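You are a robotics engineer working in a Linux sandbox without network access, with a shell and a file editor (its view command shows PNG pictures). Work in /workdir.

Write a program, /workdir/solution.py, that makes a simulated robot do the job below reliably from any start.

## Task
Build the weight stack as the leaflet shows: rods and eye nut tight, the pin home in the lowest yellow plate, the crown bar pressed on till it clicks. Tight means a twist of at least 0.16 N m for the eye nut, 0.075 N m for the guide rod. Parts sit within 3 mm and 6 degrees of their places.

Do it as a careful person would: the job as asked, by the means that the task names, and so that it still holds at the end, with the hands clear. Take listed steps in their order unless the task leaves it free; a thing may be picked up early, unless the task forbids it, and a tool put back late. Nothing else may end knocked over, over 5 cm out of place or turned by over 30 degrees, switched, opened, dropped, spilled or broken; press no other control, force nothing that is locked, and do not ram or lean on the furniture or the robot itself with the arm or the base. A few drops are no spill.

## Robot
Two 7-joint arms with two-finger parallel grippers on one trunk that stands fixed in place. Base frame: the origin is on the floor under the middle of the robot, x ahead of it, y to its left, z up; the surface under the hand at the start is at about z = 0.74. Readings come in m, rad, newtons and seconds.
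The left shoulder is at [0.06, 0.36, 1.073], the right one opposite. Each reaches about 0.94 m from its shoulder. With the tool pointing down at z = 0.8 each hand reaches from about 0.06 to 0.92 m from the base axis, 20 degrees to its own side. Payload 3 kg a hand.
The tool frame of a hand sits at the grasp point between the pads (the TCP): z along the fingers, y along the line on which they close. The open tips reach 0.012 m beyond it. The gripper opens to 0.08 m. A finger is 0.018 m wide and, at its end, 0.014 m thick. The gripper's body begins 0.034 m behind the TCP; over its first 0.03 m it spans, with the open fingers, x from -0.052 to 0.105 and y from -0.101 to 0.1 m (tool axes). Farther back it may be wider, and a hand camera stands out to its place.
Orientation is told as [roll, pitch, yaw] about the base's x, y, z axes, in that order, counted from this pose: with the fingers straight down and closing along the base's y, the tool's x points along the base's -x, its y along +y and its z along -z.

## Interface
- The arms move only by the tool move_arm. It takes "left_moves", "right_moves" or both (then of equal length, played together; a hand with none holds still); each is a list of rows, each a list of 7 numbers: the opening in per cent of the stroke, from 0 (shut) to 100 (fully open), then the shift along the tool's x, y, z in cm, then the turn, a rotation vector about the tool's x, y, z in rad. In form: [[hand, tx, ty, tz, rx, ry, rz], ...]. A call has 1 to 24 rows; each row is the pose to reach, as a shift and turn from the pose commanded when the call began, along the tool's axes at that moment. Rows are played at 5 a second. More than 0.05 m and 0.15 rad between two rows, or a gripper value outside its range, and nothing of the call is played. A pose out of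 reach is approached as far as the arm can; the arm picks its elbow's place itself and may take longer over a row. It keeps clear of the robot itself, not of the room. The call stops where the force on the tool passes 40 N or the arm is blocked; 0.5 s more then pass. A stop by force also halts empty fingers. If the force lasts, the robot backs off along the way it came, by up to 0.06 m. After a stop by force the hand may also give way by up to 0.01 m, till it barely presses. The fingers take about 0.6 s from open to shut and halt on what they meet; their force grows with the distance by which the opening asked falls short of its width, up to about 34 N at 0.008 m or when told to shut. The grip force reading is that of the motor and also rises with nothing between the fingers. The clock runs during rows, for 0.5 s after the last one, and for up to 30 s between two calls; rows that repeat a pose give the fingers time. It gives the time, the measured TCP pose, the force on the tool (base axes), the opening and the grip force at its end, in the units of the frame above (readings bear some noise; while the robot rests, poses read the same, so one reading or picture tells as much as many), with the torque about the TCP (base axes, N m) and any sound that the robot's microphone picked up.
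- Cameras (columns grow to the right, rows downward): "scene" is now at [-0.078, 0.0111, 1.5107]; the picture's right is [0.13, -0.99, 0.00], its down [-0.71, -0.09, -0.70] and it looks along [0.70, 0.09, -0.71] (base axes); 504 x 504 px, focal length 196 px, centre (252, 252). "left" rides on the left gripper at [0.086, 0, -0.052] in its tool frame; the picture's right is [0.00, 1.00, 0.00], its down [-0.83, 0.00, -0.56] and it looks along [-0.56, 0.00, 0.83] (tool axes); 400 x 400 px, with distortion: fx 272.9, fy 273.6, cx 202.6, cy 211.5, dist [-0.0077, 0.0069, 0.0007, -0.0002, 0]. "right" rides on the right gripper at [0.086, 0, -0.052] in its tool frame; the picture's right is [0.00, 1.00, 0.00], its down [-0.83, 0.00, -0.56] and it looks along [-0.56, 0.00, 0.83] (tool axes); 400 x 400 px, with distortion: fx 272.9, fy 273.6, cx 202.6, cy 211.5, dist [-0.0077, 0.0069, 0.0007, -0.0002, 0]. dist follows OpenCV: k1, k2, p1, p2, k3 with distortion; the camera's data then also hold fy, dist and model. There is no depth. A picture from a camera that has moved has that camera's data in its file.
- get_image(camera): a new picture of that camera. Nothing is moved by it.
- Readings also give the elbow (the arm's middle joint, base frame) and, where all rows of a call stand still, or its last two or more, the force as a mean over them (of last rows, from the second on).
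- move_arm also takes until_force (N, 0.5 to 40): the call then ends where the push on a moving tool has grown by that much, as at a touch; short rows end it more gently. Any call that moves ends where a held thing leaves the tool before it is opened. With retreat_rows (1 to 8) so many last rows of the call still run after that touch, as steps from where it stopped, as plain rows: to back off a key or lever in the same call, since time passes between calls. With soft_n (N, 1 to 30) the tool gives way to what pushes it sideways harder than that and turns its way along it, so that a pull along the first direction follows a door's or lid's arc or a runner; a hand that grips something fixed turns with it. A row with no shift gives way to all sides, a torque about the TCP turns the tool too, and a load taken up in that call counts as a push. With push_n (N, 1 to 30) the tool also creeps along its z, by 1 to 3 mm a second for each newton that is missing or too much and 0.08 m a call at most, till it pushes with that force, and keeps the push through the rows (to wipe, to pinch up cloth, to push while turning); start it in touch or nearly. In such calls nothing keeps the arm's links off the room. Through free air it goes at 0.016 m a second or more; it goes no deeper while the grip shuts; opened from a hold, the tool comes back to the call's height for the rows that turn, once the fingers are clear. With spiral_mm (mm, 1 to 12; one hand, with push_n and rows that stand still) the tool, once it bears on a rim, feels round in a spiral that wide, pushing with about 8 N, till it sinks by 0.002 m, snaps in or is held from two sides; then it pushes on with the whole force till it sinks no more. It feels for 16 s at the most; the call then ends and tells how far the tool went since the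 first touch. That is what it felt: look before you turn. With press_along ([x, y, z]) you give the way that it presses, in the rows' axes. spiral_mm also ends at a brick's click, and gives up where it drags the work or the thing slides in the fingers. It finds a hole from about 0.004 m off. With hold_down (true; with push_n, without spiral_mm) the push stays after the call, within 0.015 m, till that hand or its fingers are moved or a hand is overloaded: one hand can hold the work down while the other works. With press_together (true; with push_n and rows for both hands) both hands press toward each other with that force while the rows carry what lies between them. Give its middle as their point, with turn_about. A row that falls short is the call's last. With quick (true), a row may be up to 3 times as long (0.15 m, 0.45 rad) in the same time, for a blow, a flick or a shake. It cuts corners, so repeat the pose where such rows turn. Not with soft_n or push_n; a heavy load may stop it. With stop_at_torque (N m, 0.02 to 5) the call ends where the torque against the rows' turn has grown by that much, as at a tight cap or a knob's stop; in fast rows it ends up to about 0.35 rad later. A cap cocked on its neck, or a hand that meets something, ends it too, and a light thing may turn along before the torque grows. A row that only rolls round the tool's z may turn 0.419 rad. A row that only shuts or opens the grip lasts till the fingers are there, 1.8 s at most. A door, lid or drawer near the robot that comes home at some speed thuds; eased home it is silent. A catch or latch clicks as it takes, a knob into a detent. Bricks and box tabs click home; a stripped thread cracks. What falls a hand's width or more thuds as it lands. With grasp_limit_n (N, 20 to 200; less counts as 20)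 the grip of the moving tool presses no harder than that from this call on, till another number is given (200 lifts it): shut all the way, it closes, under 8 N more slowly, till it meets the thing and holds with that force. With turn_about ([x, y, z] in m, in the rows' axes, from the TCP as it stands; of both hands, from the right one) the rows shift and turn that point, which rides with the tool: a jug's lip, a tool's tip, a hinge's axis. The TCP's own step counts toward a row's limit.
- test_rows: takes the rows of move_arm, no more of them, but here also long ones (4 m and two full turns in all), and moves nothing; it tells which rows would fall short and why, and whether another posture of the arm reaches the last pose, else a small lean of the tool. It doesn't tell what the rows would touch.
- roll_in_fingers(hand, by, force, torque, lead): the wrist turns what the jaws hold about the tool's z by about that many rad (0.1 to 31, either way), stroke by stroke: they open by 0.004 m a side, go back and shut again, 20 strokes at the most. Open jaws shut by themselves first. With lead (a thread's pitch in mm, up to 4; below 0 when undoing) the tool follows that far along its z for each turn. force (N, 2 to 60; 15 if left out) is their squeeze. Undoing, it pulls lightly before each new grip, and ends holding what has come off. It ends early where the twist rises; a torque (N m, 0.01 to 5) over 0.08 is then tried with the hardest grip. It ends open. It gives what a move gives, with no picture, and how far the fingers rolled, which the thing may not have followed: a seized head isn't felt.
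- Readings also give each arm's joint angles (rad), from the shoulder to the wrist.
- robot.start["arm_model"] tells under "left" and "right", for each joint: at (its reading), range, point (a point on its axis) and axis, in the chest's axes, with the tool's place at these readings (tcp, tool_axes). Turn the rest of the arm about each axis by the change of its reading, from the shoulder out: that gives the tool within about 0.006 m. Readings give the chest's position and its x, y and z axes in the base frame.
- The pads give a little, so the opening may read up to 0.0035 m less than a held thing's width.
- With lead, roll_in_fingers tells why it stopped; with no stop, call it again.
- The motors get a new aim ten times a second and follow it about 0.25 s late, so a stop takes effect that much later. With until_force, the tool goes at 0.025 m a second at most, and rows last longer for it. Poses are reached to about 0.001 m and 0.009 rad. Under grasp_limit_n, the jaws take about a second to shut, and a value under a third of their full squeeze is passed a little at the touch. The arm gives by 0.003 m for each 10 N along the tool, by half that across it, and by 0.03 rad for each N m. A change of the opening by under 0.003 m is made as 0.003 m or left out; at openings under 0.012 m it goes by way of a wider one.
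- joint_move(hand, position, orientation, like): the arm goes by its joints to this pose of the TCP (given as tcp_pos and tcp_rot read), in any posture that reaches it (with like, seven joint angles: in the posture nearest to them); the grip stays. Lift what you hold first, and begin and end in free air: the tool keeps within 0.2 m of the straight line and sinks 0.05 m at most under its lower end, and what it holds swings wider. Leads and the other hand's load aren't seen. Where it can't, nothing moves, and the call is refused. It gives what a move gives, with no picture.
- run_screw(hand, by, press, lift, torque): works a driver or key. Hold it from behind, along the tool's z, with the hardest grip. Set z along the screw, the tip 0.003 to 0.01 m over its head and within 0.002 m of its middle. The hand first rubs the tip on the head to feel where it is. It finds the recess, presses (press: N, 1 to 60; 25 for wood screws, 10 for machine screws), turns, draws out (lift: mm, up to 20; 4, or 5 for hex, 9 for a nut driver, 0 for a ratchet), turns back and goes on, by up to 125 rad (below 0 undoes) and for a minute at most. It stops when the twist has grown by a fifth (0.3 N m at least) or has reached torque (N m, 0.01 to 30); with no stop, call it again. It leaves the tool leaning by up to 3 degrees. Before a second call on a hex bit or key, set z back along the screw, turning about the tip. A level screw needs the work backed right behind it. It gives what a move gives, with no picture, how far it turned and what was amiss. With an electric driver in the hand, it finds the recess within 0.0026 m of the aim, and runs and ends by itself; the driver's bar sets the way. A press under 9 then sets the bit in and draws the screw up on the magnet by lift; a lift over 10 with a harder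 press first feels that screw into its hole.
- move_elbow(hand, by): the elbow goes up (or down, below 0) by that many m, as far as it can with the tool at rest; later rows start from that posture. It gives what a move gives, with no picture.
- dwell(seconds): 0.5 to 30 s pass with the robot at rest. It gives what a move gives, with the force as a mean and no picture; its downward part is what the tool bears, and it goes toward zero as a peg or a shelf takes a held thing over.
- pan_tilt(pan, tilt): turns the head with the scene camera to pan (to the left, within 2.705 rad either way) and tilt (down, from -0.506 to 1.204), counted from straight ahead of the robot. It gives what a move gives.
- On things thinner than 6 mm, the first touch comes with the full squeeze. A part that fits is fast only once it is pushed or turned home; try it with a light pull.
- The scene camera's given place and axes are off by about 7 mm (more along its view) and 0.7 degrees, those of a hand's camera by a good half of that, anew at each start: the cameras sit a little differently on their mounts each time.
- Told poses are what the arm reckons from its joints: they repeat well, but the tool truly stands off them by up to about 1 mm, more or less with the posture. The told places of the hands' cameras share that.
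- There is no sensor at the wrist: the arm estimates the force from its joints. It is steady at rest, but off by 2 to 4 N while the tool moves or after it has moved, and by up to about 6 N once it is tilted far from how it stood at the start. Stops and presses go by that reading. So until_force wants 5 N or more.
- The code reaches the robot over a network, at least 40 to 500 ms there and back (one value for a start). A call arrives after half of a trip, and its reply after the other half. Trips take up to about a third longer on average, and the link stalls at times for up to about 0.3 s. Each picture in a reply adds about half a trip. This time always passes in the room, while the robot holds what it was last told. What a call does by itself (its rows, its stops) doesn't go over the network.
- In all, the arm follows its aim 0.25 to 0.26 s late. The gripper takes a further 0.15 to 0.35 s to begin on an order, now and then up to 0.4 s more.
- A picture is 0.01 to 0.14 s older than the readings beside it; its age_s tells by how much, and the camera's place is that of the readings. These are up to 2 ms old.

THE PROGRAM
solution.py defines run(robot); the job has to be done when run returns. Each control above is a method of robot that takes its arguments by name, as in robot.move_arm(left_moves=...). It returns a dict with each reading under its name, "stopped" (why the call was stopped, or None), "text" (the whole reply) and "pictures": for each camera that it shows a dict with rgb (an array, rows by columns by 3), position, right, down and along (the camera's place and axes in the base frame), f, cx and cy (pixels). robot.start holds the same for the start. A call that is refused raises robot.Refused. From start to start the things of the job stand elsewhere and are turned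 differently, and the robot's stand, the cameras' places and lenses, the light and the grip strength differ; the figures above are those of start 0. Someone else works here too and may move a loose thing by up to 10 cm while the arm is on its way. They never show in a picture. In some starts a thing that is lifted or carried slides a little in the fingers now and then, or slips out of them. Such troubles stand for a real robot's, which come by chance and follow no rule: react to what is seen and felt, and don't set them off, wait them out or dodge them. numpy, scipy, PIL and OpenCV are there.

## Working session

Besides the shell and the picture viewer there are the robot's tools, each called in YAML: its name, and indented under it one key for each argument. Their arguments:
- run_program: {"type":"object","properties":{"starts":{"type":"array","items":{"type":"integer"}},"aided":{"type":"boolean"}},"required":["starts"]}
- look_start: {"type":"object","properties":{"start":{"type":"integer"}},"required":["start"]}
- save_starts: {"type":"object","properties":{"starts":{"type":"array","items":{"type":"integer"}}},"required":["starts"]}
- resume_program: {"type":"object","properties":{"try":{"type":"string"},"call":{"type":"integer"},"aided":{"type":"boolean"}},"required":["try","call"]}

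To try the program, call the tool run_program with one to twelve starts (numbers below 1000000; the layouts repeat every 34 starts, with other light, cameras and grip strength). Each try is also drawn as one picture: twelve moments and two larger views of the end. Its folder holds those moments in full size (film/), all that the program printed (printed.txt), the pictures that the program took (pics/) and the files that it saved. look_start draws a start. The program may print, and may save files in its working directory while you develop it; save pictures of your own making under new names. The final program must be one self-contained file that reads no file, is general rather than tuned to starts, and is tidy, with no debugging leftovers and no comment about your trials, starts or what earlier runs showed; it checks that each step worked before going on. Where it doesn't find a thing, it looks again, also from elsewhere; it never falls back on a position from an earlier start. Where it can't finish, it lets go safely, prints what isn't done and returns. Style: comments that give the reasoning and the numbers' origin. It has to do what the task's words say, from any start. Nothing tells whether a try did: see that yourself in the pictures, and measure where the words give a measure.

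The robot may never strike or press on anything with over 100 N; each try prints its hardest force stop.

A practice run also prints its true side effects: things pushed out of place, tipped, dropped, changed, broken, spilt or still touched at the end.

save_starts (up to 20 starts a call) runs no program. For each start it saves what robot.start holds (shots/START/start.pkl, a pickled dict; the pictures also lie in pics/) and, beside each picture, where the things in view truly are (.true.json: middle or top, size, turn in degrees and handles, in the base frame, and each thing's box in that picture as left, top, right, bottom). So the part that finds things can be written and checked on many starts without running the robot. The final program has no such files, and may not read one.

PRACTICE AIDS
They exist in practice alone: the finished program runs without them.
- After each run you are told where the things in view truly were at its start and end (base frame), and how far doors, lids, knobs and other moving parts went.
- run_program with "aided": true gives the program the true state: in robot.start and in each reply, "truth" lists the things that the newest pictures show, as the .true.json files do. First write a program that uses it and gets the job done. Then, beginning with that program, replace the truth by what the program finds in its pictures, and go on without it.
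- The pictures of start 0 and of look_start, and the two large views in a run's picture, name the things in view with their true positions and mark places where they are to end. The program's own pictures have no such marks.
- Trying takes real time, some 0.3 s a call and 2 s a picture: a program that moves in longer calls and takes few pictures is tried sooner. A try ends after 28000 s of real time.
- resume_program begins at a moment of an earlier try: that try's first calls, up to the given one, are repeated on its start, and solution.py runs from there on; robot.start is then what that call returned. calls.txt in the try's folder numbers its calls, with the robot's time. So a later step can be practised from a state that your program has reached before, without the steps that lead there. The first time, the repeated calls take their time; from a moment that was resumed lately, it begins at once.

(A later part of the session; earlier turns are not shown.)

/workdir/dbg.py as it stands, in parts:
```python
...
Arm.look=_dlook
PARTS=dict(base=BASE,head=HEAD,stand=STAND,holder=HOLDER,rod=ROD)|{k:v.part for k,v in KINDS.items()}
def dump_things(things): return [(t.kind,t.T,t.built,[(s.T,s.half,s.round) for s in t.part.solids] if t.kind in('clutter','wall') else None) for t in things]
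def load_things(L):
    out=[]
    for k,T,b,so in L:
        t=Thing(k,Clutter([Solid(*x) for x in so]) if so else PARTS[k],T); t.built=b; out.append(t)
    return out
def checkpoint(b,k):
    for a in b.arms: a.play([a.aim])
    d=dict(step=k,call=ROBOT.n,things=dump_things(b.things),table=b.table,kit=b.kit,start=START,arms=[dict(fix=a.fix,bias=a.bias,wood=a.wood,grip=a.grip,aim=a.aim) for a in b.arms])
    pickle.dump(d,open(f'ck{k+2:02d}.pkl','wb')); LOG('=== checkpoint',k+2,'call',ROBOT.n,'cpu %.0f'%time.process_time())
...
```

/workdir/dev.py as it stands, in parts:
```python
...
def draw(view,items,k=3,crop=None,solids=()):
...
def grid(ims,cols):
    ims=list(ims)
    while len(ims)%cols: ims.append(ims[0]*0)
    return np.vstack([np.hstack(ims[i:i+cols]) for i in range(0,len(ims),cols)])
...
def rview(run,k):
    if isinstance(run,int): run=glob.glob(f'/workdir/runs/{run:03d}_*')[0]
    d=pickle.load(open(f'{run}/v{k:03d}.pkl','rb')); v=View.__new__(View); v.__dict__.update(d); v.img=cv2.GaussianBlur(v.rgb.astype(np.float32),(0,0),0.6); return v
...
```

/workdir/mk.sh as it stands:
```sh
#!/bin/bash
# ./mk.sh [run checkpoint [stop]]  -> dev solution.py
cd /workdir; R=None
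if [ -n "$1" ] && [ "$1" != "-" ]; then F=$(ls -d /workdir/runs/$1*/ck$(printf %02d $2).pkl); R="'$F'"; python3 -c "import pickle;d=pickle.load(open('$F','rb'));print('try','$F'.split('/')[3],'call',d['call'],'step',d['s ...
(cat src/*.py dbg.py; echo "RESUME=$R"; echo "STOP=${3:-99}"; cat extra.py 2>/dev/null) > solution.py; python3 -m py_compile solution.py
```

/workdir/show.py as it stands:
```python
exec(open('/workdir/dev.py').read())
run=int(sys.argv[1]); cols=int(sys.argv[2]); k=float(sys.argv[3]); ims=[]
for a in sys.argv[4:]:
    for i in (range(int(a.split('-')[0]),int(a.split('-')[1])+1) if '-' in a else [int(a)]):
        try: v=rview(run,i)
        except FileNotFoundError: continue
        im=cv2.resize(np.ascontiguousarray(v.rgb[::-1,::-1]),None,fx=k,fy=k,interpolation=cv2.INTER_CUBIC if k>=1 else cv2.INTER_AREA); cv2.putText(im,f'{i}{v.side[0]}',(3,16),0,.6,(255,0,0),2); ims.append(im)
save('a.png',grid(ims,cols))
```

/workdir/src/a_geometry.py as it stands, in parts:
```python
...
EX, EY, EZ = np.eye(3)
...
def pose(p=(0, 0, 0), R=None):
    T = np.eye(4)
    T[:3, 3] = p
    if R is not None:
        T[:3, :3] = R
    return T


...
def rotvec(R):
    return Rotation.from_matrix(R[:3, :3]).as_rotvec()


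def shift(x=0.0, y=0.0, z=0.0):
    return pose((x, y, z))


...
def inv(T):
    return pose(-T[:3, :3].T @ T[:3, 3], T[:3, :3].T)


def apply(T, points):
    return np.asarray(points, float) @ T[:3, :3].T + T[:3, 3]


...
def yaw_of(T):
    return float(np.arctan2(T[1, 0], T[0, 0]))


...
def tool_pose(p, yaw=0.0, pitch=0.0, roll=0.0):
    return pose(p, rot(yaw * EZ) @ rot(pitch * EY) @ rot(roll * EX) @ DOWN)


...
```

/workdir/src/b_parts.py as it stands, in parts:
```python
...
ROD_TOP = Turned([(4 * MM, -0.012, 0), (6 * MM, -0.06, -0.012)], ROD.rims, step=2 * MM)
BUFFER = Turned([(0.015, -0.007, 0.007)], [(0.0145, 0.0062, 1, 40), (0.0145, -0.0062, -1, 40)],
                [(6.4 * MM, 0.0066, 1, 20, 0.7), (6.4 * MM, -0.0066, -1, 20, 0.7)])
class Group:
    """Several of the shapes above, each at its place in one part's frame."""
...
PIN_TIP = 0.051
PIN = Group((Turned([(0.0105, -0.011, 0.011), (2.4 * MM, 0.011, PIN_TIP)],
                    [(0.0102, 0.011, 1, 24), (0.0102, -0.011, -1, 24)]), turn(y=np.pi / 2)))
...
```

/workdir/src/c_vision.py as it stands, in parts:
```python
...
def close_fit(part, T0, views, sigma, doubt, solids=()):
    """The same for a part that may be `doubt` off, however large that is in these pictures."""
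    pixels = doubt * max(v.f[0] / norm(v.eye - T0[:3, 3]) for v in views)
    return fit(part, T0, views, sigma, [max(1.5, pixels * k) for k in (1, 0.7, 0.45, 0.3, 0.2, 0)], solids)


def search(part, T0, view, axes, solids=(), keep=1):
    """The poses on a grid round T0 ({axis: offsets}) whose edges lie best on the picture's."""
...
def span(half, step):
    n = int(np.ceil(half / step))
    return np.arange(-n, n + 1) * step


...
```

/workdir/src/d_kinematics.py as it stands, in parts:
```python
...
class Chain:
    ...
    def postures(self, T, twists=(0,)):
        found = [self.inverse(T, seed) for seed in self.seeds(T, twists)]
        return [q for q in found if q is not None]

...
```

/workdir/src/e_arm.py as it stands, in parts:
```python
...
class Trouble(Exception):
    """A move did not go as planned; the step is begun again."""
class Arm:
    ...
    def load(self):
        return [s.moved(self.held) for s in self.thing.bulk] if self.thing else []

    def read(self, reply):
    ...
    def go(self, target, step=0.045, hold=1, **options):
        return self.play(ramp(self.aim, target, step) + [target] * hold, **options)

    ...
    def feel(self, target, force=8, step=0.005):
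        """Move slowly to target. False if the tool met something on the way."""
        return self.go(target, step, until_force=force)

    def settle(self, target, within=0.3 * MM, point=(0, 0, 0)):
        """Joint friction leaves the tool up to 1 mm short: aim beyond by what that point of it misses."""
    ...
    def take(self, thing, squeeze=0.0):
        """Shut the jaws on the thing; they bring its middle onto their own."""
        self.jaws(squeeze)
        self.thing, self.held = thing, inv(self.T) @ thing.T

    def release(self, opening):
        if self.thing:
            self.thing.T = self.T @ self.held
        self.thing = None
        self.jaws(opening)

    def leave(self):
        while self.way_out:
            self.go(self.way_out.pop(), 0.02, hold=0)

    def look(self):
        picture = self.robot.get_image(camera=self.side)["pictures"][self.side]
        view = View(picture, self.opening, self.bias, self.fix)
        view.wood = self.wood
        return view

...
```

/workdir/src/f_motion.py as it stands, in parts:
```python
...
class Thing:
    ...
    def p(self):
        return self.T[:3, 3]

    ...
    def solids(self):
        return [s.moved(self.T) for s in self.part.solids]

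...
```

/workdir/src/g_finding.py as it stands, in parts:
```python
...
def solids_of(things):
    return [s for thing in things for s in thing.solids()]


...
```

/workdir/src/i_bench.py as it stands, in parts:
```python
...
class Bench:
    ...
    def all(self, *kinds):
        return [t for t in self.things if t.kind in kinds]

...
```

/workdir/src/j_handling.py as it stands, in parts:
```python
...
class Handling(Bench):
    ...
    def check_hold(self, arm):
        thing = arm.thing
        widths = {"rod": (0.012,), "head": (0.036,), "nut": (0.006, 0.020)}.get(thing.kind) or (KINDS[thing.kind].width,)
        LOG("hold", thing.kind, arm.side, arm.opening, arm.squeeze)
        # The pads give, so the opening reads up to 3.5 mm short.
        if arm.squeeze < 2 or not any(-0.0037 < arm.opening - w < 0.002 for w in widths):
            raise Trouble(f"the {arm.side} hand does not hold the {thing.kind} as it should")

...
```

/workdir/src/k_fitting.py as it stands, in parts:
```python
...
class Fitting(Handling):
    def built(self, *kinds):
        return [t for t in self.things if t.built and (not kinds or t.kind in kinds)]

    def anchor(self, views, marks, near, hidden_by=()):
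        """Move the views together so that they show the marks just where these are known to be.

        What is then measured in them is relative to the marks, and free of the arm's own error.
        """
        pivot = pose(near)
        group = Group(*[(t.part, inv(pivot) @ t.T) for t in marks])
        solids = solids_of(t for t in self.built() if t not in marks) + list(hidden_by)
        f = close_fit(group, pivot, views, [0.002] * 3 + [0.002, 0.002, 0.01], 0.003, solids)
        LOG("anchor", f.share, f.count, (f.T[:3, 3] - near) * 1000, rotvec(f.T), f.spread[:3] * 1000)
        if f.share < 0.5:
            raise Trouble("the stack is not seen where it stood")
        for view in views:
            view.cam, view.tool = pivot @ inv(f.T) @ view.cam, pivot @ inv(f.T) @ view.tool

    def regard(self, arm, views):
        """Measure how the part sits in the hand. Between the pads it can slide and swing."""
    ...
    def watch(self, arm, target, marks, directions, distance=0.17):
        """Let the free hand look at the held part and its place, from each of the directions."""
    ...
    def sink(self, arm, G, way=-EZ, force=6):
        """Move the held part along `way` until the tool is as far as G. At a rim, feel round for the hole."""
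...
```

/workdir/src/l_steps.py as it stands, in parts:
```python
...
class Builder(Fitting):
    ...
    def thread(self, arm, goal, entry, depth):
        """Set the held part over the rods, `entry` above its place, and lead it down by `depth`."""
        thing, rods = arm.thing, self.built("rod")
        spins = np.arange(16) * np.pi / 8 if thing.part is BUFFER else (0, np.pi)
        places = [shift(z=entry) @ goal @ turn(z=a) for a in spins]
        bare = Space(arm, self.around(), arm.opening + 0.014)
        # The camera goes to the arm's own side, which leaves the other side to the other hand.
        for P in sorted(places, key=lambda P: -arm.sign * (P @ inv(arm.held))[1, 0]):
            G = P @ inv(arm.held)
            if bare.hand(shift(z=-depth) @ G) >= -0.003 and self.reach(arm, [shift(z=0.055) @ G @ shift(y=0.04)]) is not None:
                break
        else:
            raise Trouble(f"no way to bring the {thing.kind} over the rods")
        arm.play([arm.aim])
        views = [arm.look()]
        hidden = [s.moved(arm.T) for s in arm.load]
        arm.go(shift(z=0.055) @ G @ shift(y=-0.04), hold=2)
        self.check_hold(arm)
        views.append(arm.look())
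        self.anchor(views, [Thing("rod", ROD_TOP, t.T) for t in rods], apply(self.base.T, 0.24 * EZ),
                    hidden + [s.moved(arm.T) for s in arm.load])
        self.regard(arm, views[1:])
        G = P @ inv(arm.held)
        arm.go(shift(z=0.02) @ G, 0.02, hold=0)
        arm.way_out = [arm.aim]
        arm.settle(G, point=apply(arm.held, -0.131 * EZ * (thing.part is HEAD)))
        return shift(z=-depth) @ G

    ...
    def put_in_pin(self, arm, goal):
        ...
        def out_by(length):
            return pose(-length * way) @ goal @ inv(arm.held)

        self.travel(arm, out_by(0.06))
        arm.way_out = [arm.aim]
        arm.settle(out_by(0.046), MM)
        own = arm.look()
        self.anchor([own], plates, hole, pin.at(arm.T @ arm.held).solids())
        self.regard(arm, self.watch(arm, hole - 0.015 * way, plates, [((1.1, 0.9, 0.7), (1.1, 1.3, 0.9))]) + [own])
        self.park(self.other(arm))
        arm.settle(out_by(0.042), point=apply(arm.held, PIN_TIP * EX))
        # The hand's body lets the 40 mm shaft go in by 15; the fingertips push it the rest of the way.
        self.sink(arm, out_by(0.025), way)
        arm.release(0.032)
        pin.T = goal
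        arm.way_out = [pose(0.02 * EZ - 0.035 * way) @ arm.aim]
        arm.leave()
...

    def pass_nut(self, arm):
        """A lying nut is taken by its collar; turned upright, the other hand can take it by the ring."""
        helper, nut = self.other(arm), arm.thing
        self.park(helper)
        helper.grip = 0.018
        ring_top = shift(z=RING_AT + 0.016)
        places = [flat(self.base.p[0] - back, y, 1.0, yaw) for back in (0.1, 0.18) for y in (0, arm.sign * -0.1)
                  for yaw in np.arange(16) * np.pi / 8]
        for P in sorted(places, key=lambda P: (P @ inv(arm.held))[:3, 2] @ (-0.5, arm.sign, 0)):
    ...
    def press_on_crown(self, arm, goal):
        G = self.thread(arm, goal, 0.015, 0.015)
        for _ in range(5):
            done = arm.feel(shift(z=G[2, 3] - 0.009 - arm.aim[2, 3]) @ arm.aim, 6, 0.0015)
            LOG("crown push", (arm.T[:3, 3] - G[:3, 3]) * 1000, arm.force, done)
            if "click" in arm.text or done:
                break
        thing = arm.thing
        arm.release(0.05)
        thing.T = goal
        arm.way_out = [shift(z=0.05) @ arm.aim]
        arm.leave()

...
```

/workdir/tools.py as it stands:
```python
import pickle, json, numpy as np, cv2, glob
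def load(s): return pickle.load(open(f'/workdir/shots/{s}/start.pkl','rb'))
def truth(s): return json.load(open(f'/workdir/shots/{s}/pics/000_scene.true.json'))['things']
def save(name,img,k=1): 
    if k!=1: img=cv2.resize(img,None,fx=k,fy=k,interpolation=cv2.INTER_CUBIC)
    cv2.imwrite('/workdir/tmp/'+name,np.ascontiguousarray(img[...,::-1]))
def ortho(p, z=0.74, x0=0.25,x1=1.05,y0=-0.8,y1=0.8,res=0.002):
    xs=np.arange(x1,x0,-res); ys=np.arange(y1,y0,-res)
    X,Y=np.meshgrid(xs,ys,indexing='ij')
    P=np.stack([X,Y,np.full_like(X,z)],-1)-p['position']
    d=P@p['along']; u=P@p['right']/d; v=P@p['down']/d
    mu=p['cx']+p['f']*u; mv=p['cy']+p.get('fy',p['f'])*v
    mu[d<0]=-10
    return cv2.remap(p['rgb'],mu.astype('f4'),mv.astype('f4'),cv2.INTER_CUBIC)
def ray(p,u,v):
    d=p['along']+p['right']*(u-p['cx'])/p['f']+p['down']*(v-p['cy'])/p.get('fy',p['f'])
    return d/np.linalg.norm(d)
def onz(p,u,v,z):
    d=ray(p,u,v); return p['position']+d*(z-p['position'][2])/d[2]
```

View /workdir/tmp/a.png

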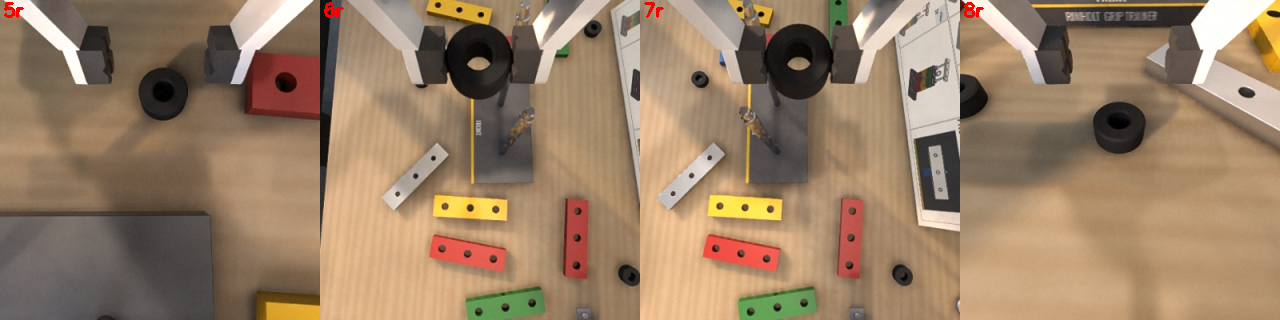

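```bash
cd /workdir && python3 - <<'E'
def sub(f,a,b,n=1):
    s=open(f).read(); assert s.count(a)>=1,(f,a); open(f,'w').write(s.replace(a,b,n))
sub('src/k_fitting.py',"solids_of(t for t in self.built() if t not in marks)","solids_of(t for t in self.built() if all(t.T is not m.T for m in marks))")
E
cat >> dev.py <<'E'
_d=open('/workdir/dbg.py').read()
exec(_d[_d.index('PARTS=dict'):_d.index('def checkpoint')])
def LOG(*a): print(*a)
def ck(run,k):
    if isinstance(run,int): run=glob.glob(f'/workdir/runs/{run:03d}_*')[0]
    d=pickle.load(open(f'{run}/ck{k:02d}.pkl','rb'))
    class R: start=d['start']
    b=Builder(R); b.things=load_things(d['things']); b.base=b.all('base')[0]; b.table,b.kit=d['table'],d['kit']
    for a,x in zip(b.arms,d['arms']): a.__dict__.update(x); a.T=a.aim; a.q=(a.chain.postures(a.T) or [a.q])[0]
    return b
def held_of(v): return Thing(v.kind,PARTS[v.kind],v.T@v.held)
E
cat > tmp/a1.py <<'E'
exec(open('/workdir/dev.py').read())
b=ck(25,4); rods=b.built('rod'); ims=[]
for k in (6,9,12,15,18):
  for marks in ([Thing('rod',ROD_TOP,t.T) for t in rods],[Thing('rod',ROD_TOP,t.T) for t in rods]+[b.base],[b.base]):
    vs=[rview(25,k),rview(25,k+1)]
    try: b.anchor(vs,marks,apply(b.base.T,.24*EZ),[s for v in vs for s in held_of(v).solids()])
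    except Trouble as e: print(e)
    if k==6 and len(marks)==2: ims+=[draw(v,[(ROD_TOP,t.T) for t in rods],crop=420) for v in vs]
  A=b.right; v=vs[1]; A.T=v.T; A.thing=held_of(v); A.held=v.held; A.opening=v.opening; b.regard(A,[rview(25,k+1)])
  if k==6: ims.append(draw(rview(25,k+1),[(BUFFER,A.T@A.held)],crop=420))
save('a.png',grid(ims,3))
E
python3 tmp/a1.py
```

```text
anchor 0.7960526315789473 152 [-0.1436  0.4066 -0.2076] [-0.0008 -0.0022  0.0036] [0.1509 0.0761 0.3097]
anchor 0.7718309859154929 355 [ 0.0137  0.4019 -0.0707] [-0.0067  0.003   0.0032] [0.0907 0.0689 0.2339]
anchor 0.9661016949152542 118 [-0.6954  1.1619  0.8513] [0.     0.0001 0.0026] [0.4702 0.4717 0.4871]
regard buffer 0.7724999999999996 46 [ 0.5908 -0.3748  0.0824] [ 0.0042 -0.0279  0.0021] [0.2231 0.1111 0.1637] [0.0088 0.0095 0.0097]
anchor 0.8798076923076923 208 [ 0.2893 -0.3679  0.3855] [-0.0001  0.0013  0.0025] [0.0613 0.085  0.2203]
anchor 0.8521739130434782 460 [ 0.3154 -0.4604  0.6822] [-0.0038  0.0019  0.0021] [0.0408 0.074  0.1608]
anchor 0.9876543209876543 162 [-0.0727  1.4401  0.2711] [-0.0033  0.0003  0.0006] [0.4574 0.4077 0.3143]
regard buffer 0.8333333333333334 48 [-0.5224 -0.4444  0.6462] [ 0.001  -0.0381  0.    ] [0.2427 0.0783 0.2118] [0.0064 0.0074 0.01  ]
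anchor 0.8708133971291866 209 [ 0.2847  0.0629 -0.2102] [0.0002 0.0015 0.0026] [0.0621 0.0867 0.2243]
anchor 0.7939262472885033 461 [ 0.2883  0.0163 -0.0943] [-0.0028  0.0018  0.0023] [0.0415 0.074  0.1537]
anchor 0.9691358024691358 162 [-0.258   1.3437 -0.3239] [-0.0028 -0.0003  0.0025] [0.4572 0.4028 0.3029]
regard buffer 0.8074999999999997 46 [-0.0928 -0.7044  0.6516] [ 0.0005 -0.037   0.    ] [0.2683 0.085  0.2262] [0.0066 0.0075 0.01  ]
anchor 0.9043062200956937 209 [ 0.1779 -0.2723  0.4149] [-0.      0.0008  0.003 ] [0.0609 0.0848 0.2199]
anchor 0.8503253796095445 461 [ 0.1985 -0.3991  0.7399] [-0.0038  0.0018  0.002 ] [0.0408 0.0727 0.1573]
anchor 1.0 162 [-0.1446  1.3144  0.4732] [-0.0032  0.0003  0.0012] [0.4568 0.406  0.3086]
regard buffer 0.7649999999999997 46 [-0.6846 -0.4221  0.3499] [ 0.0019 -0.0324  0.    ] [0.2643 0.0815 0.2133] [0.0065 0.0073 0.01  ]
anchor 0.8942307692307693 208 [ 0.2265 -0.188   0.2397] [0.0001 0.0016 0.0024] [0.0613 0.0846 0.2178]
anchor 0.7869565217391304 460 [ 0.2509 -0.1959  0.3163] [-0.0003  0.0018  0.0014] [0.0419 0.073  0.1521]
anchor 1.0 162 [-0.1626  1.2651  0.2505] [-0.0029  0.      0.0006] [0.4566 0.4079 0.3081]
regard buffer 0.7951219512195118 47 [-0.2769 -0.4378  0.6264] [ 0.0018 -0.0437  0.0001] [0.252  0.0844 0.2159] [0.0067 0.0073 0.01  ]
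```

View /workdir/tmp/a.png

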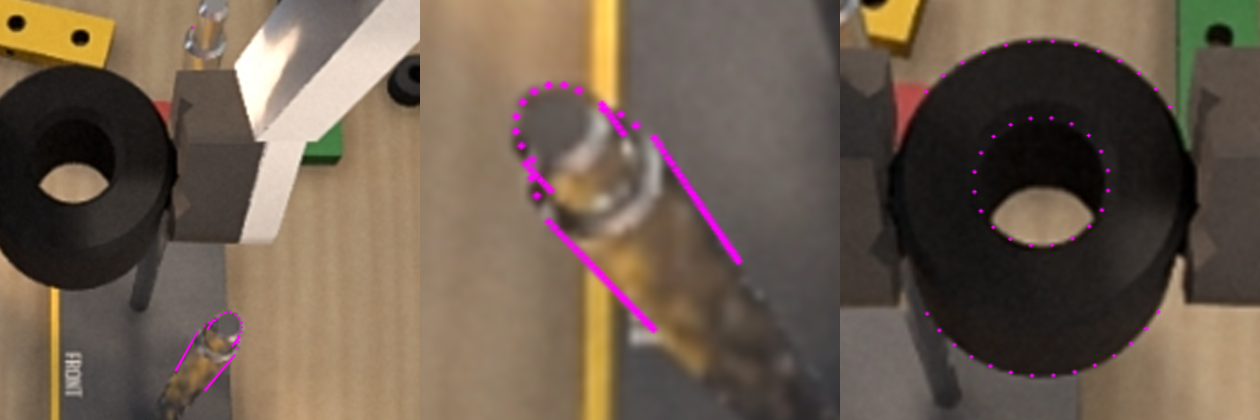

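```bash
cd /workdir && python3 - <<'E'
def sub(f,a,b,n=1):
    s=open(f).read(); assert s.count(a)>=1,(f,a); open(f,'w').write(s.replace(a,b,n))
sub('src/l_steps.py',"apply(self.base.T, 0.24 * EZ),","np.append(goal[:2, 3], rods[0].p[2]),")
E
./mk.sh 025_start1 4; tail -2 runs/025_start1/calls.txt
```

```text
try 025_start1 call 219 step 2
309 912.7 s move_arm
310 914.1 s move_arm
```

resume_program:
  try: "025_start1"
  call: 219

```text
start 1: the program ran to its end; ended at 1730 s after 470 calls; force stops 0; side effects: none; picture: runs/026_start1/film.png
truly, at the start (base frame, m): red stack plate middle [0.575, 0.129, 0.746], turned -7.0 degrees; red stack plate middle [0.498, -0.26, 0.746], turned -11.0 degrees; red stack plate middle [0.593, 0.407, 0.746], turned 27.0 degrees; red stack plate middle [0.688, -0.234, 0.746], turned -95.0 degrees; yellow stack plate middle [0.503, -0.183, 0.746], turned -4.0 degrees; yellow stack plate middle [0.481, 0.206, 0.746], turned -15.0 degrees; yellow stack plate middle [0.5, -0.416, 0.746], turned 177.0 degrees; green stack plate middle [0.42, 0.303, 0.746], turned 165.0 degrees; green stack plate middle [0.561, -0.345, 0.746], turned 9.0 degrees; green stack plate middle [0.679, 0.172, 0.746], turned -91.0 degrees; head plate middle [0.695, -0.395, 0.82], turned -90.0 degrees; selector pin middle [0.68, -0.003, 0.751], turned -91.0 degrees; rubber buffer middle [0.748, 0.162, 0.747], turned 122.0 degrees; rubber buffer middle [0.407, 0.06, 0.747], turned 146.0 degrees; rubber buffer middle [0.774, -0.297, 0.747], turned 146.0 degrees; rubber buffer middle [0.687, -0.115, 0.747], turned -137.0 degrees
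truly, at the end (base frame, m): red stack plate middle [0.56, -0.04, 0.778], turned 90.0 degrees; red stack plate middle [0.56, -0.039, 0.79], turned -90.0 degrees; red stack plate middle [0.561, -0.039, 0.814], turned -90.0 degrees; red stack plate middle [0.56, -0.039, 0.802], turned 90.0 degrees; yellow stack plate middle [0.56, -0.04, 0.826], turned -90.0 degrees; yellow stack plate middle [0.56, -0.039, 0.838], turned 90.0 degrees; yellow stack plate middle [0.56, -0.04, 0.85], turned 90.0 degrees; green stack plate middle [0.56, -0.04, 0.886], turned -90.0 degrees; green stack plate middle [0.56, -0.039, 0.874], turned 90.0 degrees; green stack plate middle [0.56, -0.04, 0.862], turned 90.0 degrees; head plate middle [0.561, -0.04, 0.842], turned -90.0 degrees; selector pin middle [0.528, -0.039, 0.823], turned 98.0 degrees; rubber buffer middle [0.748, 0.162, 0.747], turned 122.0 degrees; rubber buffer middle [0.56, 0.005, 0.765], turned 57.0 degrees; rubber buffer middle [0.774, -0.297, 0.747], turned 146.0 degrees; rubber buffer middle [0.56, -0.085, 0.765], turned -48.0 degrees
FAILED Hopeless('the pin does not sit')
```

```bash
cd /workdir; grep -v "hold \|checkpoint" runs/026_start1/log.txt | cut -c1-190 | grep -v "^  " | awk 'NR<45 || NR>(0)' | sed -n '1,32p;75,200p'
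```

```text
[219 0s v-1] --- step 2 buffer
[222 751s v0] confirm buffer 0.6935 [ 0.2795 -0.0139  0.    ]
[233 769s v2] anchor 0.7707 157 [0.011 0.21  0.441] [-0.0012 -0.0021  0.0073] [0.0682 0.0836 0.2651]
[233 769s v2] regard buffer 0.86 46 [ 0.942 -0.361  0.687] [ 0.0042 -0.0296  0.0021] [0.2277 0.1161 0.1686] [0.0088 0.0097 0.0097]
[240 782s v2]    !! move_arm heard: thud
[243 789s v3] anchor 0.8735 166 [ 0.0544 -0.0697  0.1274] [-0.0012  0.0014  0.0019] [0.1305 0.0536 0.1176]
[243 789s v3] sits buffer 1 40 [ 0.508 -0.496  0.588] [0.0143 0.0006 0.    ] [0.176 0.58  0.385]
[245 791s v3] --- step 3 buffer
[248 800s v4] confirm buffer 0.9774 [ 0.321 -0.031  0.   ]
[260 820s v6] anchor 0.8727 220 [0.137 0.353 0.135] [-0.0003  0.0001 -0.0013] [0.0509 0.0919 0.1969]
[260 820s v6] regard buffer 0.7825 46 [-2.6 -1.3  0. ] [-0.0001 -0.0337  0.    ] [0.321 0.091 0.247] [0.0065 0.0077 0.01  ]
[266 830s v6]    !! move_arm stopped in row 7 (left hand): touch
[266 830s v6] caught buffer [0.0007 0.0005 0.0254] [-1.2 -0.5  0.9]
[267 837s v6]    !! move_arm the left tool went since the first touch: [-0.0007, -0.0021, -0.0372] | stopped in row 2 (left hand): it sank and bears again, or is held from two sides; the com
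[269 840s v6]    !! move_arm heard: thud
[272 847s v7] anchor 0.8561 139 [-0.099  0.509 -0.123] [0.0011 0.0016 0.0016] [0.1641 0.0634 0.1422]
[272 847s v7] sits buffer 1 40 [-0.049 -0.169  0.433] [ 0.0176 -0.0109 -0.    ] [0.229 0.62  0.394]
[274 849s v7] --- step 4 red
[277 861s v8] confirm red 1 [ 1.196 -0.053  0.   ]
[287 879s v10] anchor 0.7939 131 [-0.311  0.443 -0.03 ] [-0.0013  0.0017 -0.0176] [0.1163 0.0643 0.2602]
[287 879s v10] regard red 0.9429 105 [-0.037 -0.84  -0.31 ] [ 0.0007 -0.004  -0.0171] [0.0426 0.0391 0.0471] [0.005  0.0011 0.0007]
[296 900s v10] helper grip 0.0359 30.1 [ 0.4 -4.3 -1.1]
[300 912s v10] lowered 0.009451 [ 2.5 -6.4  0.1]
[303 916s v11] anchor 0.9375 112 [ 0.65  -0.156  0.539] [-0.0021 -0.0001 -0.    ] [0.0441 0.1089 0.136 ]
[303 916s v11] sits red 1 71 [0.203 0.461 0.138] [ 0.0001 -0.0001 -0.0018] [0.302 0.065 0.293]
[305 918s v11] --- step 5 red
[310 936s v12] confirm red 1 [ 0.103 -0.664  0.   ]
[322 959s v14] anchor 0.8211 95 [ 0.2633  0.0765 -0.2667] [-0.0023 -0.0003  0.0003] [0.444 0.064 0.354]
[322 959s v14] regard red 0.9904 104 [-0.408 -0.074 -1.232] [ 0.0041 -0.0051  0.001 ] [0.038  0.0425 0.045 ] [0.0052 0.0011 0.0007]
[332 982s v14] helper grip 0.0359 29.8 [4.6 2.1 1.9]
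[336 994s v14] lowered 0.004326 [4.8 1.1 1.5]
[339 998s v15] anchor 0.9449 127 [0.163 0.118 1.266] [ 0.0007  0.0023 -0.0019] [0.0426 0.1067 0.1469]
[523 1393s v38] anchor 0.9735 113 [ 0.507 -0.037  1.41 ] [ 0.0004  0.0016 -0.0021] [0.0523 0.1607 0.2677]
[523 1393s v38] sits yellow 0.9844 64 [-0.672  0.669 -0.907] [0.006  0.0105 0.0018] [0.403 0.072 0.323]
[525 1396s v38] --- step 11 green
[528 1405s v39] confirm green 0.9927 [ 1.076 -0.489  0.   ]
[540 1426s v41] anchor 0.7731 119 [0.253 0.469 0.778] [ 0.0008  0.001  -0.0042] [0.121 0.069 0.264]
[540 1426s v41] regard green 0.9314 102 [-0.629 -1.36   0.577] [ 0.0001 -0.0035 -0.0057] [0.0441 0.0403 0.0486] [0.0051 0.0011 0.0008]
[549 1448s v41] helper grip 0.0359 29.4 [ 2.9 -5.  -1.3]
[552 1456s v41] lowered 0.005451 [ 4.2 -5.6 -2.5]
[555 1459s v42] anchor 0.9561 114 [0.751 0.115 0.458] [-0.0027 -0.0009 -0.0001] [0.0544 0.1749 0.2962]
[555 1459s v42] sits green 1 64 [-0.516  0.528 -1.103] [-0.0035  0.0049 -0.0002] [0.354 0.067 0.291]
[557 1462s v42] --- step 12 green
[561 1473s v43] confirm green 0.9927 [ 0.24  -0.644  0.   ]
[573 1492s v45] anchor 0.8692 107 [ 0.427  0.074 -0.33 ] [-0.001  -0.0003  0.0005] [0.443 0.066 0.278]
[573 1492s v45] regard green 0.9714 105 [ 1.215 -0.211 -0.786] [ 0.0006 -0.0043  0.0007] [0.0393 0.0412 0.0462] [0.0052 0.0011 0.0007]
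[582 1514s v45] helper grip 0.0361 30.1 [-0.3  3.3  2.5]
[585 1521s v45] lowered 0.003226 [-0.4  3.7  2.3]
[588 1525s v46] anchor 0.9431 123 [-0.116  0.396  1.381] [-0.0004  0.0003 -0.0038] [0.051 0.201 0.311]
[588 1525s v46] sits green 1 63 [-0.4  0.6 -1.5] [-0.0108  0.0011  0.0076] [0.37  0.073 0.295]
[590 1527s v46] --- step 13 green
[595 1545s v47] confirm green 0.9635 [ 0.585 -0.305  0.   ]
[605 1562s v49] anchor 0.8067 119 [ 0.628  0.465 -0.215] [-0.0005  0.0007 -0.0016] [0.138  0.0728 0.2581]
[605 1562s v49] regard green 0.8824 102 [ 0.573 -1.482 -0.844] [-0.0009 -0.0047 -0.0039] [0.0448 0.0415 0.0503] [0.0052 0.0012 0.0008]
[614 1583s v49] helper grip 0.0359 30.1 [ 0.9 -5.  -0.8]
[617 1590s v49] lowered 0.001851 [ 2.3 -4.4 -1. ]
[620 1594s v50] anchor 0.9545 132 [ 0.787 -0.229  0.029] [-0.0006 -0.0005 -0.0011] [0.0516 0.2166 0.1931]
[620 1594s v50] sits green 1 64 [-0.141  0.605 -0.523] [ 0.0046 -0.0022  0.0025] [0.35  0.065 0.275]
[622 1596s v50] --- step 14 head
[628 1611s v52] fixture head 0.8223 0.9046 [-0.082 -0.587  0.795] [ 0.0055 -0.0046 -0.0023]
[640 1634s v54] anchor 0.7568 148 [ 0.469  0.206 -0.335] [-0.0001 -0.0017  0.0005] [0.442 0.058 0.3  ]
[640 1634s v54] regard head 0.8 80 [-0.129 -0.593 -0.025] [0.002  0.0087 0.0013] [0.037  0.0362 0.0948] [0.004  0.002  0.0009]
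[650 1658s v54] helper grip 0.0361 29.8 [0.8 1.3 2.5]
[653 1665s v54] lowered 0.003426 [-0.2  5.6  1.4]
[656 1669s v55] anchor 0.8882 152 [0.082 0.393 1.011] [-0.0026  0.0007 -0.0025] [0.0444 0.1861 0.1312]
[656 1669s v55] sits head 0.9677 62 [ 1.2  0.7 -1.8] [ 0.     -0.0022  0.0022] [0.422 0.084 0.333]
[658 1671s v55] --- step 15 pin
[662 1682s v56] confirm pin 0.8333 [ 0.273 -0.439  0.   ]
[674 1705s v57] anchor 0.5714 35 [0.485 0.874 0.519] [-0.0004  0.0002 -0.0054] [0.319 0.124 0.1  ]
[674 1705s v57] regard pin 1 19 [ 0.546 -0.837  0.211] [ 0.0004  0.0012 -0.0004] [0.743 0.091 0.686] [0.0097 0.0201 0.0069]
[683 1721s v57]    !! move_arm stopped in row 8 (right hand): touch
[683 1721s v57] pin push [-24.9   3.4   1.7] [-0.7 -0.3  1.4] False
[684 1722s v57]    !! move_arm stopped in row 4 (right hand): touch
[684 1722s v57] pin push [-24.2   3.4   1.4] [-4.  -0.4  2.2] False
[685 1724s v57]    !! move_arm stopped in row 4 (right hand): touch
[685 1724s v57] pin push [-24.    4.    1.6] [-3.8 -0.2  2.6] False
[686 1725s v57]    !! move_arm stopped in row 3 (right hand): touch
[686 1725s v57] pin push [-24.    3.9   1.6] [-3.4  0.   2.7] False
[689 1730s v58] anchor 0.7845 116 [ 0.2141 -0.177  -0.2532] [-0.0012 -0.0003  0.002 ] [0.1477 0.0816 0.1645]
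[689 1730s v58] sits pin 0.2222 27 [-0.929  0.604 -1.328] [ 0.     -0.0024  0.007 ] [1.472 0.552 1.008]
[689 1730s v58] Traceback (most recent call last):
<run_path>.Hopeless: the pin does not sit
```

```bash
cd /workdir && python3 show.py 26 3 1.0 56-58; ls -la --time-style=full-iso runs/023_start*/survey.pkl runs/023_start0/solution.py | awk '{print $7,$9}'; grep -A40 "step 15" runs/026_start1/log.txt | grep "!!\|hold" | cut -c1-200
```

```text
00:30:58.498555689 runs/023_start0/solution.py
00:31:54.942575687 runs/023_start0/survey.pkl
00:31:56.048375879 runs/023_start12/survey.pkl
00:32:11.669574107 runs/023_start13/survey.pkl
00:32:26.174411163 runs/023_start17/survey.pkl
00:32:18.345406770 runs/023_start22/survey.pkl
00:32:02.221190971 runs/023_start24/survey.pkl
00:31:56.045269999 runs/023_start3/survey.pkl
00:32:08.436706540 runs/023_start30/survey.pkl
00:32:15.805934151 runs/023_start31/survey.pkl
00:32:19.012764930 runs/023_start32/survey.pkl
00:32:08.428999581 runs/023_start5/survey.pkl
00:32:19.226576574 runs/023_start9/survey.pkl
[667 1691s v56] hold pin right 0.0195 30.1
[668 1693s v56] hold pin right 0.0195 29.7
[683 1721s v57]    !! move_arm stopped in row 8 (right hand): touch
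[684 1722s v57]    !! move_arm stopped in row 4 (right hand): touch
[685 1724s v57]    !! move_arm stopped in row 4 (right hand): touch
[686 1725s v57]    !! move_arm stopped in row 3 (right hand): touch
```

View /workdir/tmp/a.png

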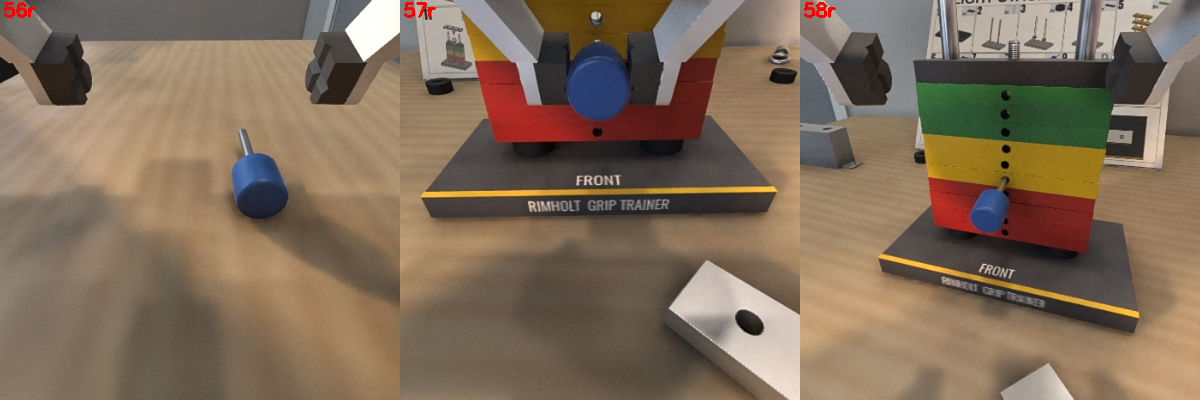

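```bash
cd /workdir && python3 - <<'E'
s=open('src/l_steps.py').read()
a=s.index("        self.regard(arm, self.watch(arm, hole - 0.015"); b=s.index("    def pass_nut(")
s=s[:a]+'''        self.regard(arm, [own])
        arm.settle(out_by(0.042), point=apply(arm.held, PIN_TIP * EX))
        # The hand's body lets the 40 mm shaft go in by 16 mm. For the rest it leans back further.
        self.sink(arm, out_by(0.024), way)
        arm.release(0.034)
        mouth = pose(hole, goal[:3, :3])
        hanging = Group((PIN, shift(x=-0.011 - 0.024)))
        view = arm.look()
        self.anchor([view], plates, hole, pin.solids())
        f = close_fit(hanging, search(hanging, mouth, view, {4: span(0.2, 0.02), 5: span(0.1, 0.02)})[0], [view],
                      (0.001, 0, 0, 0, 0.1, 0.1), 0.001)
        LOG("hanging", f.share, (f.T[:3, 3] - hole) * 1000, rotvec(inv(mouth) @ f.T))
        if f.share < 0.5:
            raise Trouble("the pin did not stay in its hole")
        pin.T = f.T @ shift(x=-0.011 - 0.024)
        arm.go(tool_pose(apply(pin.T, -0.007 * EX), yaw_of(goal), -0.72 + rotvec(inv(mouth) @ f.T)[1]), 0.01, hold=2)
        arm.take(pin)
        self.check_hold(arm)
        arm.settle(out_by(0.024))
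        for force in (8, 16, 24, 32):
            done = arm.feel(pose(way * ((out_by(-0.004)[:3, 3] - arm.aim[:3, 3]) @ way)) @ arm.aim, force, 0.002)
            LOG("pin push", (arm.T[:3, 3] - out_by(0)[:3, 3]) * 1000, arm.force, done)
            if "click" in arm.text or done:
                break
        arm.release(0.034)
        pin.T = goal
        arm.way_out = [pose(0.02 * EZ - 0.05 * way) @ arm.aim]
        arm.leave()

'''+s[b:]
s=s.replace('''        for _ in range(5):
            done = arm.feel(shift(z=G[2, 3] - 0.009 - arm.aim[2, 3]) @ arm.aim, 6, 0.0015)''','''        for force in (6, 14, 22, 30, 37):
            done = arm.feel(shift(z=G[2, 3] - 0.012 - arm.aim[2, 3]) @ arm.aim, force, 0.0015)''')
open('src/l_steps.py','w').write(s)
E
./mk.sh 026_start1 17
```

```text
try 026_start1 call 658 step 15
```

resume_program:
  try: "026_start1"
  call: 658

```text
start 1: the program ran to its end; ended at 2233 s after 247 calls; force stops 1, the hardest at 65 N; side effects: none; picture: runs/027_start1/film.png
truly, at the start (base frame, m): red stack plate middle [0.575, 0.129, 0.746], turned -7.0 degrees; red stack plate middle [0.498, -0.26, 0.746], turned -11.0 degrees; red stack plate middle [0.593, 0.407, 0.746], turned 27.0 degrees; red stack plate middle [0.688, -0.234, 0.746], turned -95.0 degrees; yellow stack plate middle [0.503, -0.183, 0.746], turned -4.0 degrees; yellow stack plate middle [0.481, 0.206, 0.746], turned -15.0 degrees; yellow stack plate middle [0.5, -0.416, 0.746], turned 177.0 degrees; green stack plate middle [0.42, 0.303, 0.746], turned 165.0 degrees; green stack plate middle [0.561, -0.345, 0.746], turned 9.0 degrees; green stack plate middle [0.679, 0.172, 0.746], turned -91.0 degrees; head plate middle [0.695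, -0.395, 0.82], turned -90.0 degrees; selector pin middle [0.68, -0.003, 0.751], turned -91.0 degrees; rubber buffer middle [0.748, 0.162, 0.747], turned 122.0 degrees; rubber buffer middle [0.407, 0.06, 0.747], turned 146.0 degrees; rubber buffer middle [0.774, -0.297, 0.747], turned 146.0 degrees; rubber buffer middle [0.687, -0.115, 0.747], turned -137.0 degrees
truly, at the end (base frame, m): red stack plate middle [0.56, -0.04, 0.778], turned 90.0 degrees; red stack plate middle [0.559, -0.039, 0.79], turned -90.0 degrees; red stack plate middle [0.56, -0.039, 0.814], turned -90.0 degrees; red stack plate middle [0.56, -0.04, 0.802], turned 90.0 degrees; yellow stack plate middle [0.56, -0.04, 0.826], turned -90.0 degrees; yellow stack plate middle [0.56, -0.039, 0.838], turned 90.0 degrees; yellow stack plate middle [0.56, -0.04, 0.85], turned 90.0 degrees; green stack plate middle [0.56, -0.04, 0.886], turned -90.0 degrees; green stack plate middle [0.56, -0.04, 0.874], turned 90.0 degrees; green stack plate middle [0.56, -0.04, 0.862], turned 90.0 degrees; head plate middle [0.559, -0.04, 0.842], turned -90.0 degrees; selector pin middle [0.551, -0.039, 0.825], turned 92.0 degrees; rubber buffer middle [0.774, -0.297, 0.747], turned 146.0 degrees; rubber buffer middle [0.56, -0.085, 0.765], turned -48.0 degrees; eye nut middle [0.56, -0.04, 0.936], turned 100.0 degrees; crown bar middle [0.404, -0.126, 0.746], turned 45.0 degrees
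nut: left arm: stopped in row 5 (left hand): the force on the tool passed its limit at 65 N (the readings are from after the stop); the commanded pose is now the measured one
nut: left arm: a pose was out of reach
nut: left arm: a pose was out of reach
nut: left arm: a pose was out of reach
nut: left arm: a pose was out of reach
FAILED Trouble('left arm: stopped in row 6 (left hand): the held thing left the tool; the commanded pose is now the measured one')
```

```bash
cd /workdir; cat runs/027_start1/log.txt | cut -c1-230 | grep -v "^  " | head -48
```

```text
[658 0s v-1] --- step 15 pin
[662 1682s v0] confirm pin 0.8519 [ 0.269 -0.871  0.   ]
[667 1692s v0] hold pin right 0.0195 30.1
[668 1694s v0] hold pin right 0.0195 30.3
[674 1705s v1] anchor 0.7209 43 [ 0.307  0.437 -0.31 ] [-0.0002  0.0002  0.0063] [0.2847 0.1176 0.0715]
[674 1705s v1] regard pin 1 21 [ 2.6  0.2 -1.8] [0.0035 0.0237 0.0102] [0.417 0.09  0.389] [0.0097 0.0124 0.0072]
[681 1716s v2] anchor 0.7011 87 [ 0.726  0.928 -0.019] [-0.0014  0.0004  0.0035] [0.1997 0.0937 0.0488]
[681 1716s v2] hanging 0.7727 [-0.0788  0.0015 -0.0111] [-0.0002 -0.1314 -0.0154]
[683 1720s v2] hold pin right 0.0198 29.8
[688 1729s v2]    !! move_arm stopped in row 15 (right hand): touch
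[688 1729s v2] pin push [-0.52  -0.195  0.268] [-1.9 -1.7  3.6] False
[689 1731s v2] pin push [-0.0205 -0.0947  0.1685] [-15.3  -6.3   4.7] True
[693 1737s v3] anchor 0.7982 114 [ 0.052 -0.049 -0.354] [-0.0006 -0.0001  0.0021] [0.1531 0.0857 0.1685]
[693 1737s v3] sits pin 1 26 [-0.028  0.9   -0.825] [ 0.      0.0005 -0.0064] [0.983 0.343 0.629]
[695 1740s v3] === checkpoint 18 call 695 cpu 2
[695 1740s v3] --- step 16 nut
[703 1758s v6] confirm nut 0.5880253 [ 0.477 -0.621  0.374]
[707 1767s v6] hold nut right 0.02 29.9
[708 1768s v6] hold nut right 0.02 29.8
[710 1776s v6] hold nut right 0.02 30.3
[713 1784s v7] pass 0.5926 [ 1.5 -0.8  1.1] [-0.0104  0.0078  0.0724]
[719 1794s v7] hold nut left 0.0065 30.2
[728 1810s v8] anchor 0.6966 145 [ 0.964 -0.177  0.361] [-0.0039 -0.002  -0.0014] [0.0702 0.0491 0.1   ]
[728 1810s v8] regard nut 0.7778 36 [ 0.3  1.5 -1.7] [ 0.0145 -0.0062  0.0074] [0.979 0.167 0.861] [0.0045 0.016  0.0086]
[733 1818s v8]    !! move_arm stopped in row 5 (left hand): touch
[733 1818s v8] nut touch [-0.4 -0.7 12.2] [0.9 1.  0.9] [ 0.8  0.4 -0.2  1.8  0.1  0.9 -3.3]
[735 1820s v9]    !! move_arm stops so far: 1, the hardest at 65 N | stopped in row 5 (left hand): the force on the tool passed its limit at 65 N (the readings are from after the stop); the commanded pose is now the measured one
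[736 1822s v9] hold nut left 0.0065 29.9
[740 1837s v9] put aside nut [0.455 0.051 0.747] 0 -0.001279
[748 1852s v12] confirm nut 0.5291201 [-10.1  -0.8  -1.3]
[755 1868s v15] confirm nut 0.5029976 [-0.101  0.967  0.926]
[759 1876s v15] hold nut left 0.0065 30.3
[760 1878s v15] hold nut left 0.0065 29.7
[764 1885s v16] anchor 0.6828 145 [1.008 0.189 0.322] [-0.001  -0.0033 -0.0041] [0.0723 0.0509 0.0954]
[764 1885s v16] regard nut 0.7895 38 [ 5.1  1.4 -3.4] [-0.0015 -0.0335  0.0076] [0.959 0.148 0.847] [0.0043 0.0184 0.0082]
[769 1893s v16]    !! move_arm stops so far: 1, the hardest at 65 N | stopped in row 4 (left hand): touch
[769 1893s v16] nut touch [ 0.2 -0.  13.7] [0.3 1.5 0.8] [-0.   0.5  0.8  1.9 -0.4  0.9 -3. ]
[771 1896s v17]    !! move_arm left hand out of reach, approached as far as the arm can: row 6 (row 6: joint 7 at its end (1 is at the shoulder); short by 0.0 m and 0.105 rad) | stops so far: 1, the hardest at 65 N
[772 1897s v17] hold nut left 0.0062 29.6
[775 1908s v17]    !! move_arm stops so far: 1, the hardest at 65 N | stopped in row 10 (left hand): touch
[775 1908s v17] put aside nut [0.455 0.051 0.747] -3.142 0.003317
[785 1932s v20] confirm nut 0.49348778 [-3.2  2.6 -0. ]
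[792 1954s v23] confirm nut 0.55700207 [-0.138 -0.558 -1.216]
[796 1962s v23] hold nut left 0.0062 29.5
[797 1964s v23] hold nut left 0.0062 30
[801 1976s v24] anchor 0.719 153 [ 1.23  -0.106  0.51 ] [-0.0021 -0.0037 -0.0054] [0.0762 0.0536 0.094 ]
[801 1976s v24] regard nut 0.6842 19 [-4.6  1.  -5.9] [-0.0027 -0.0876  0.0006] [1.6 0.4 1.5] [0.009  0.0285 0.0099]
[806 1984s v24]    !! move_arm stops so far: 1, the hardest at 65 N | stopped in row 4 (left hand): touch
```

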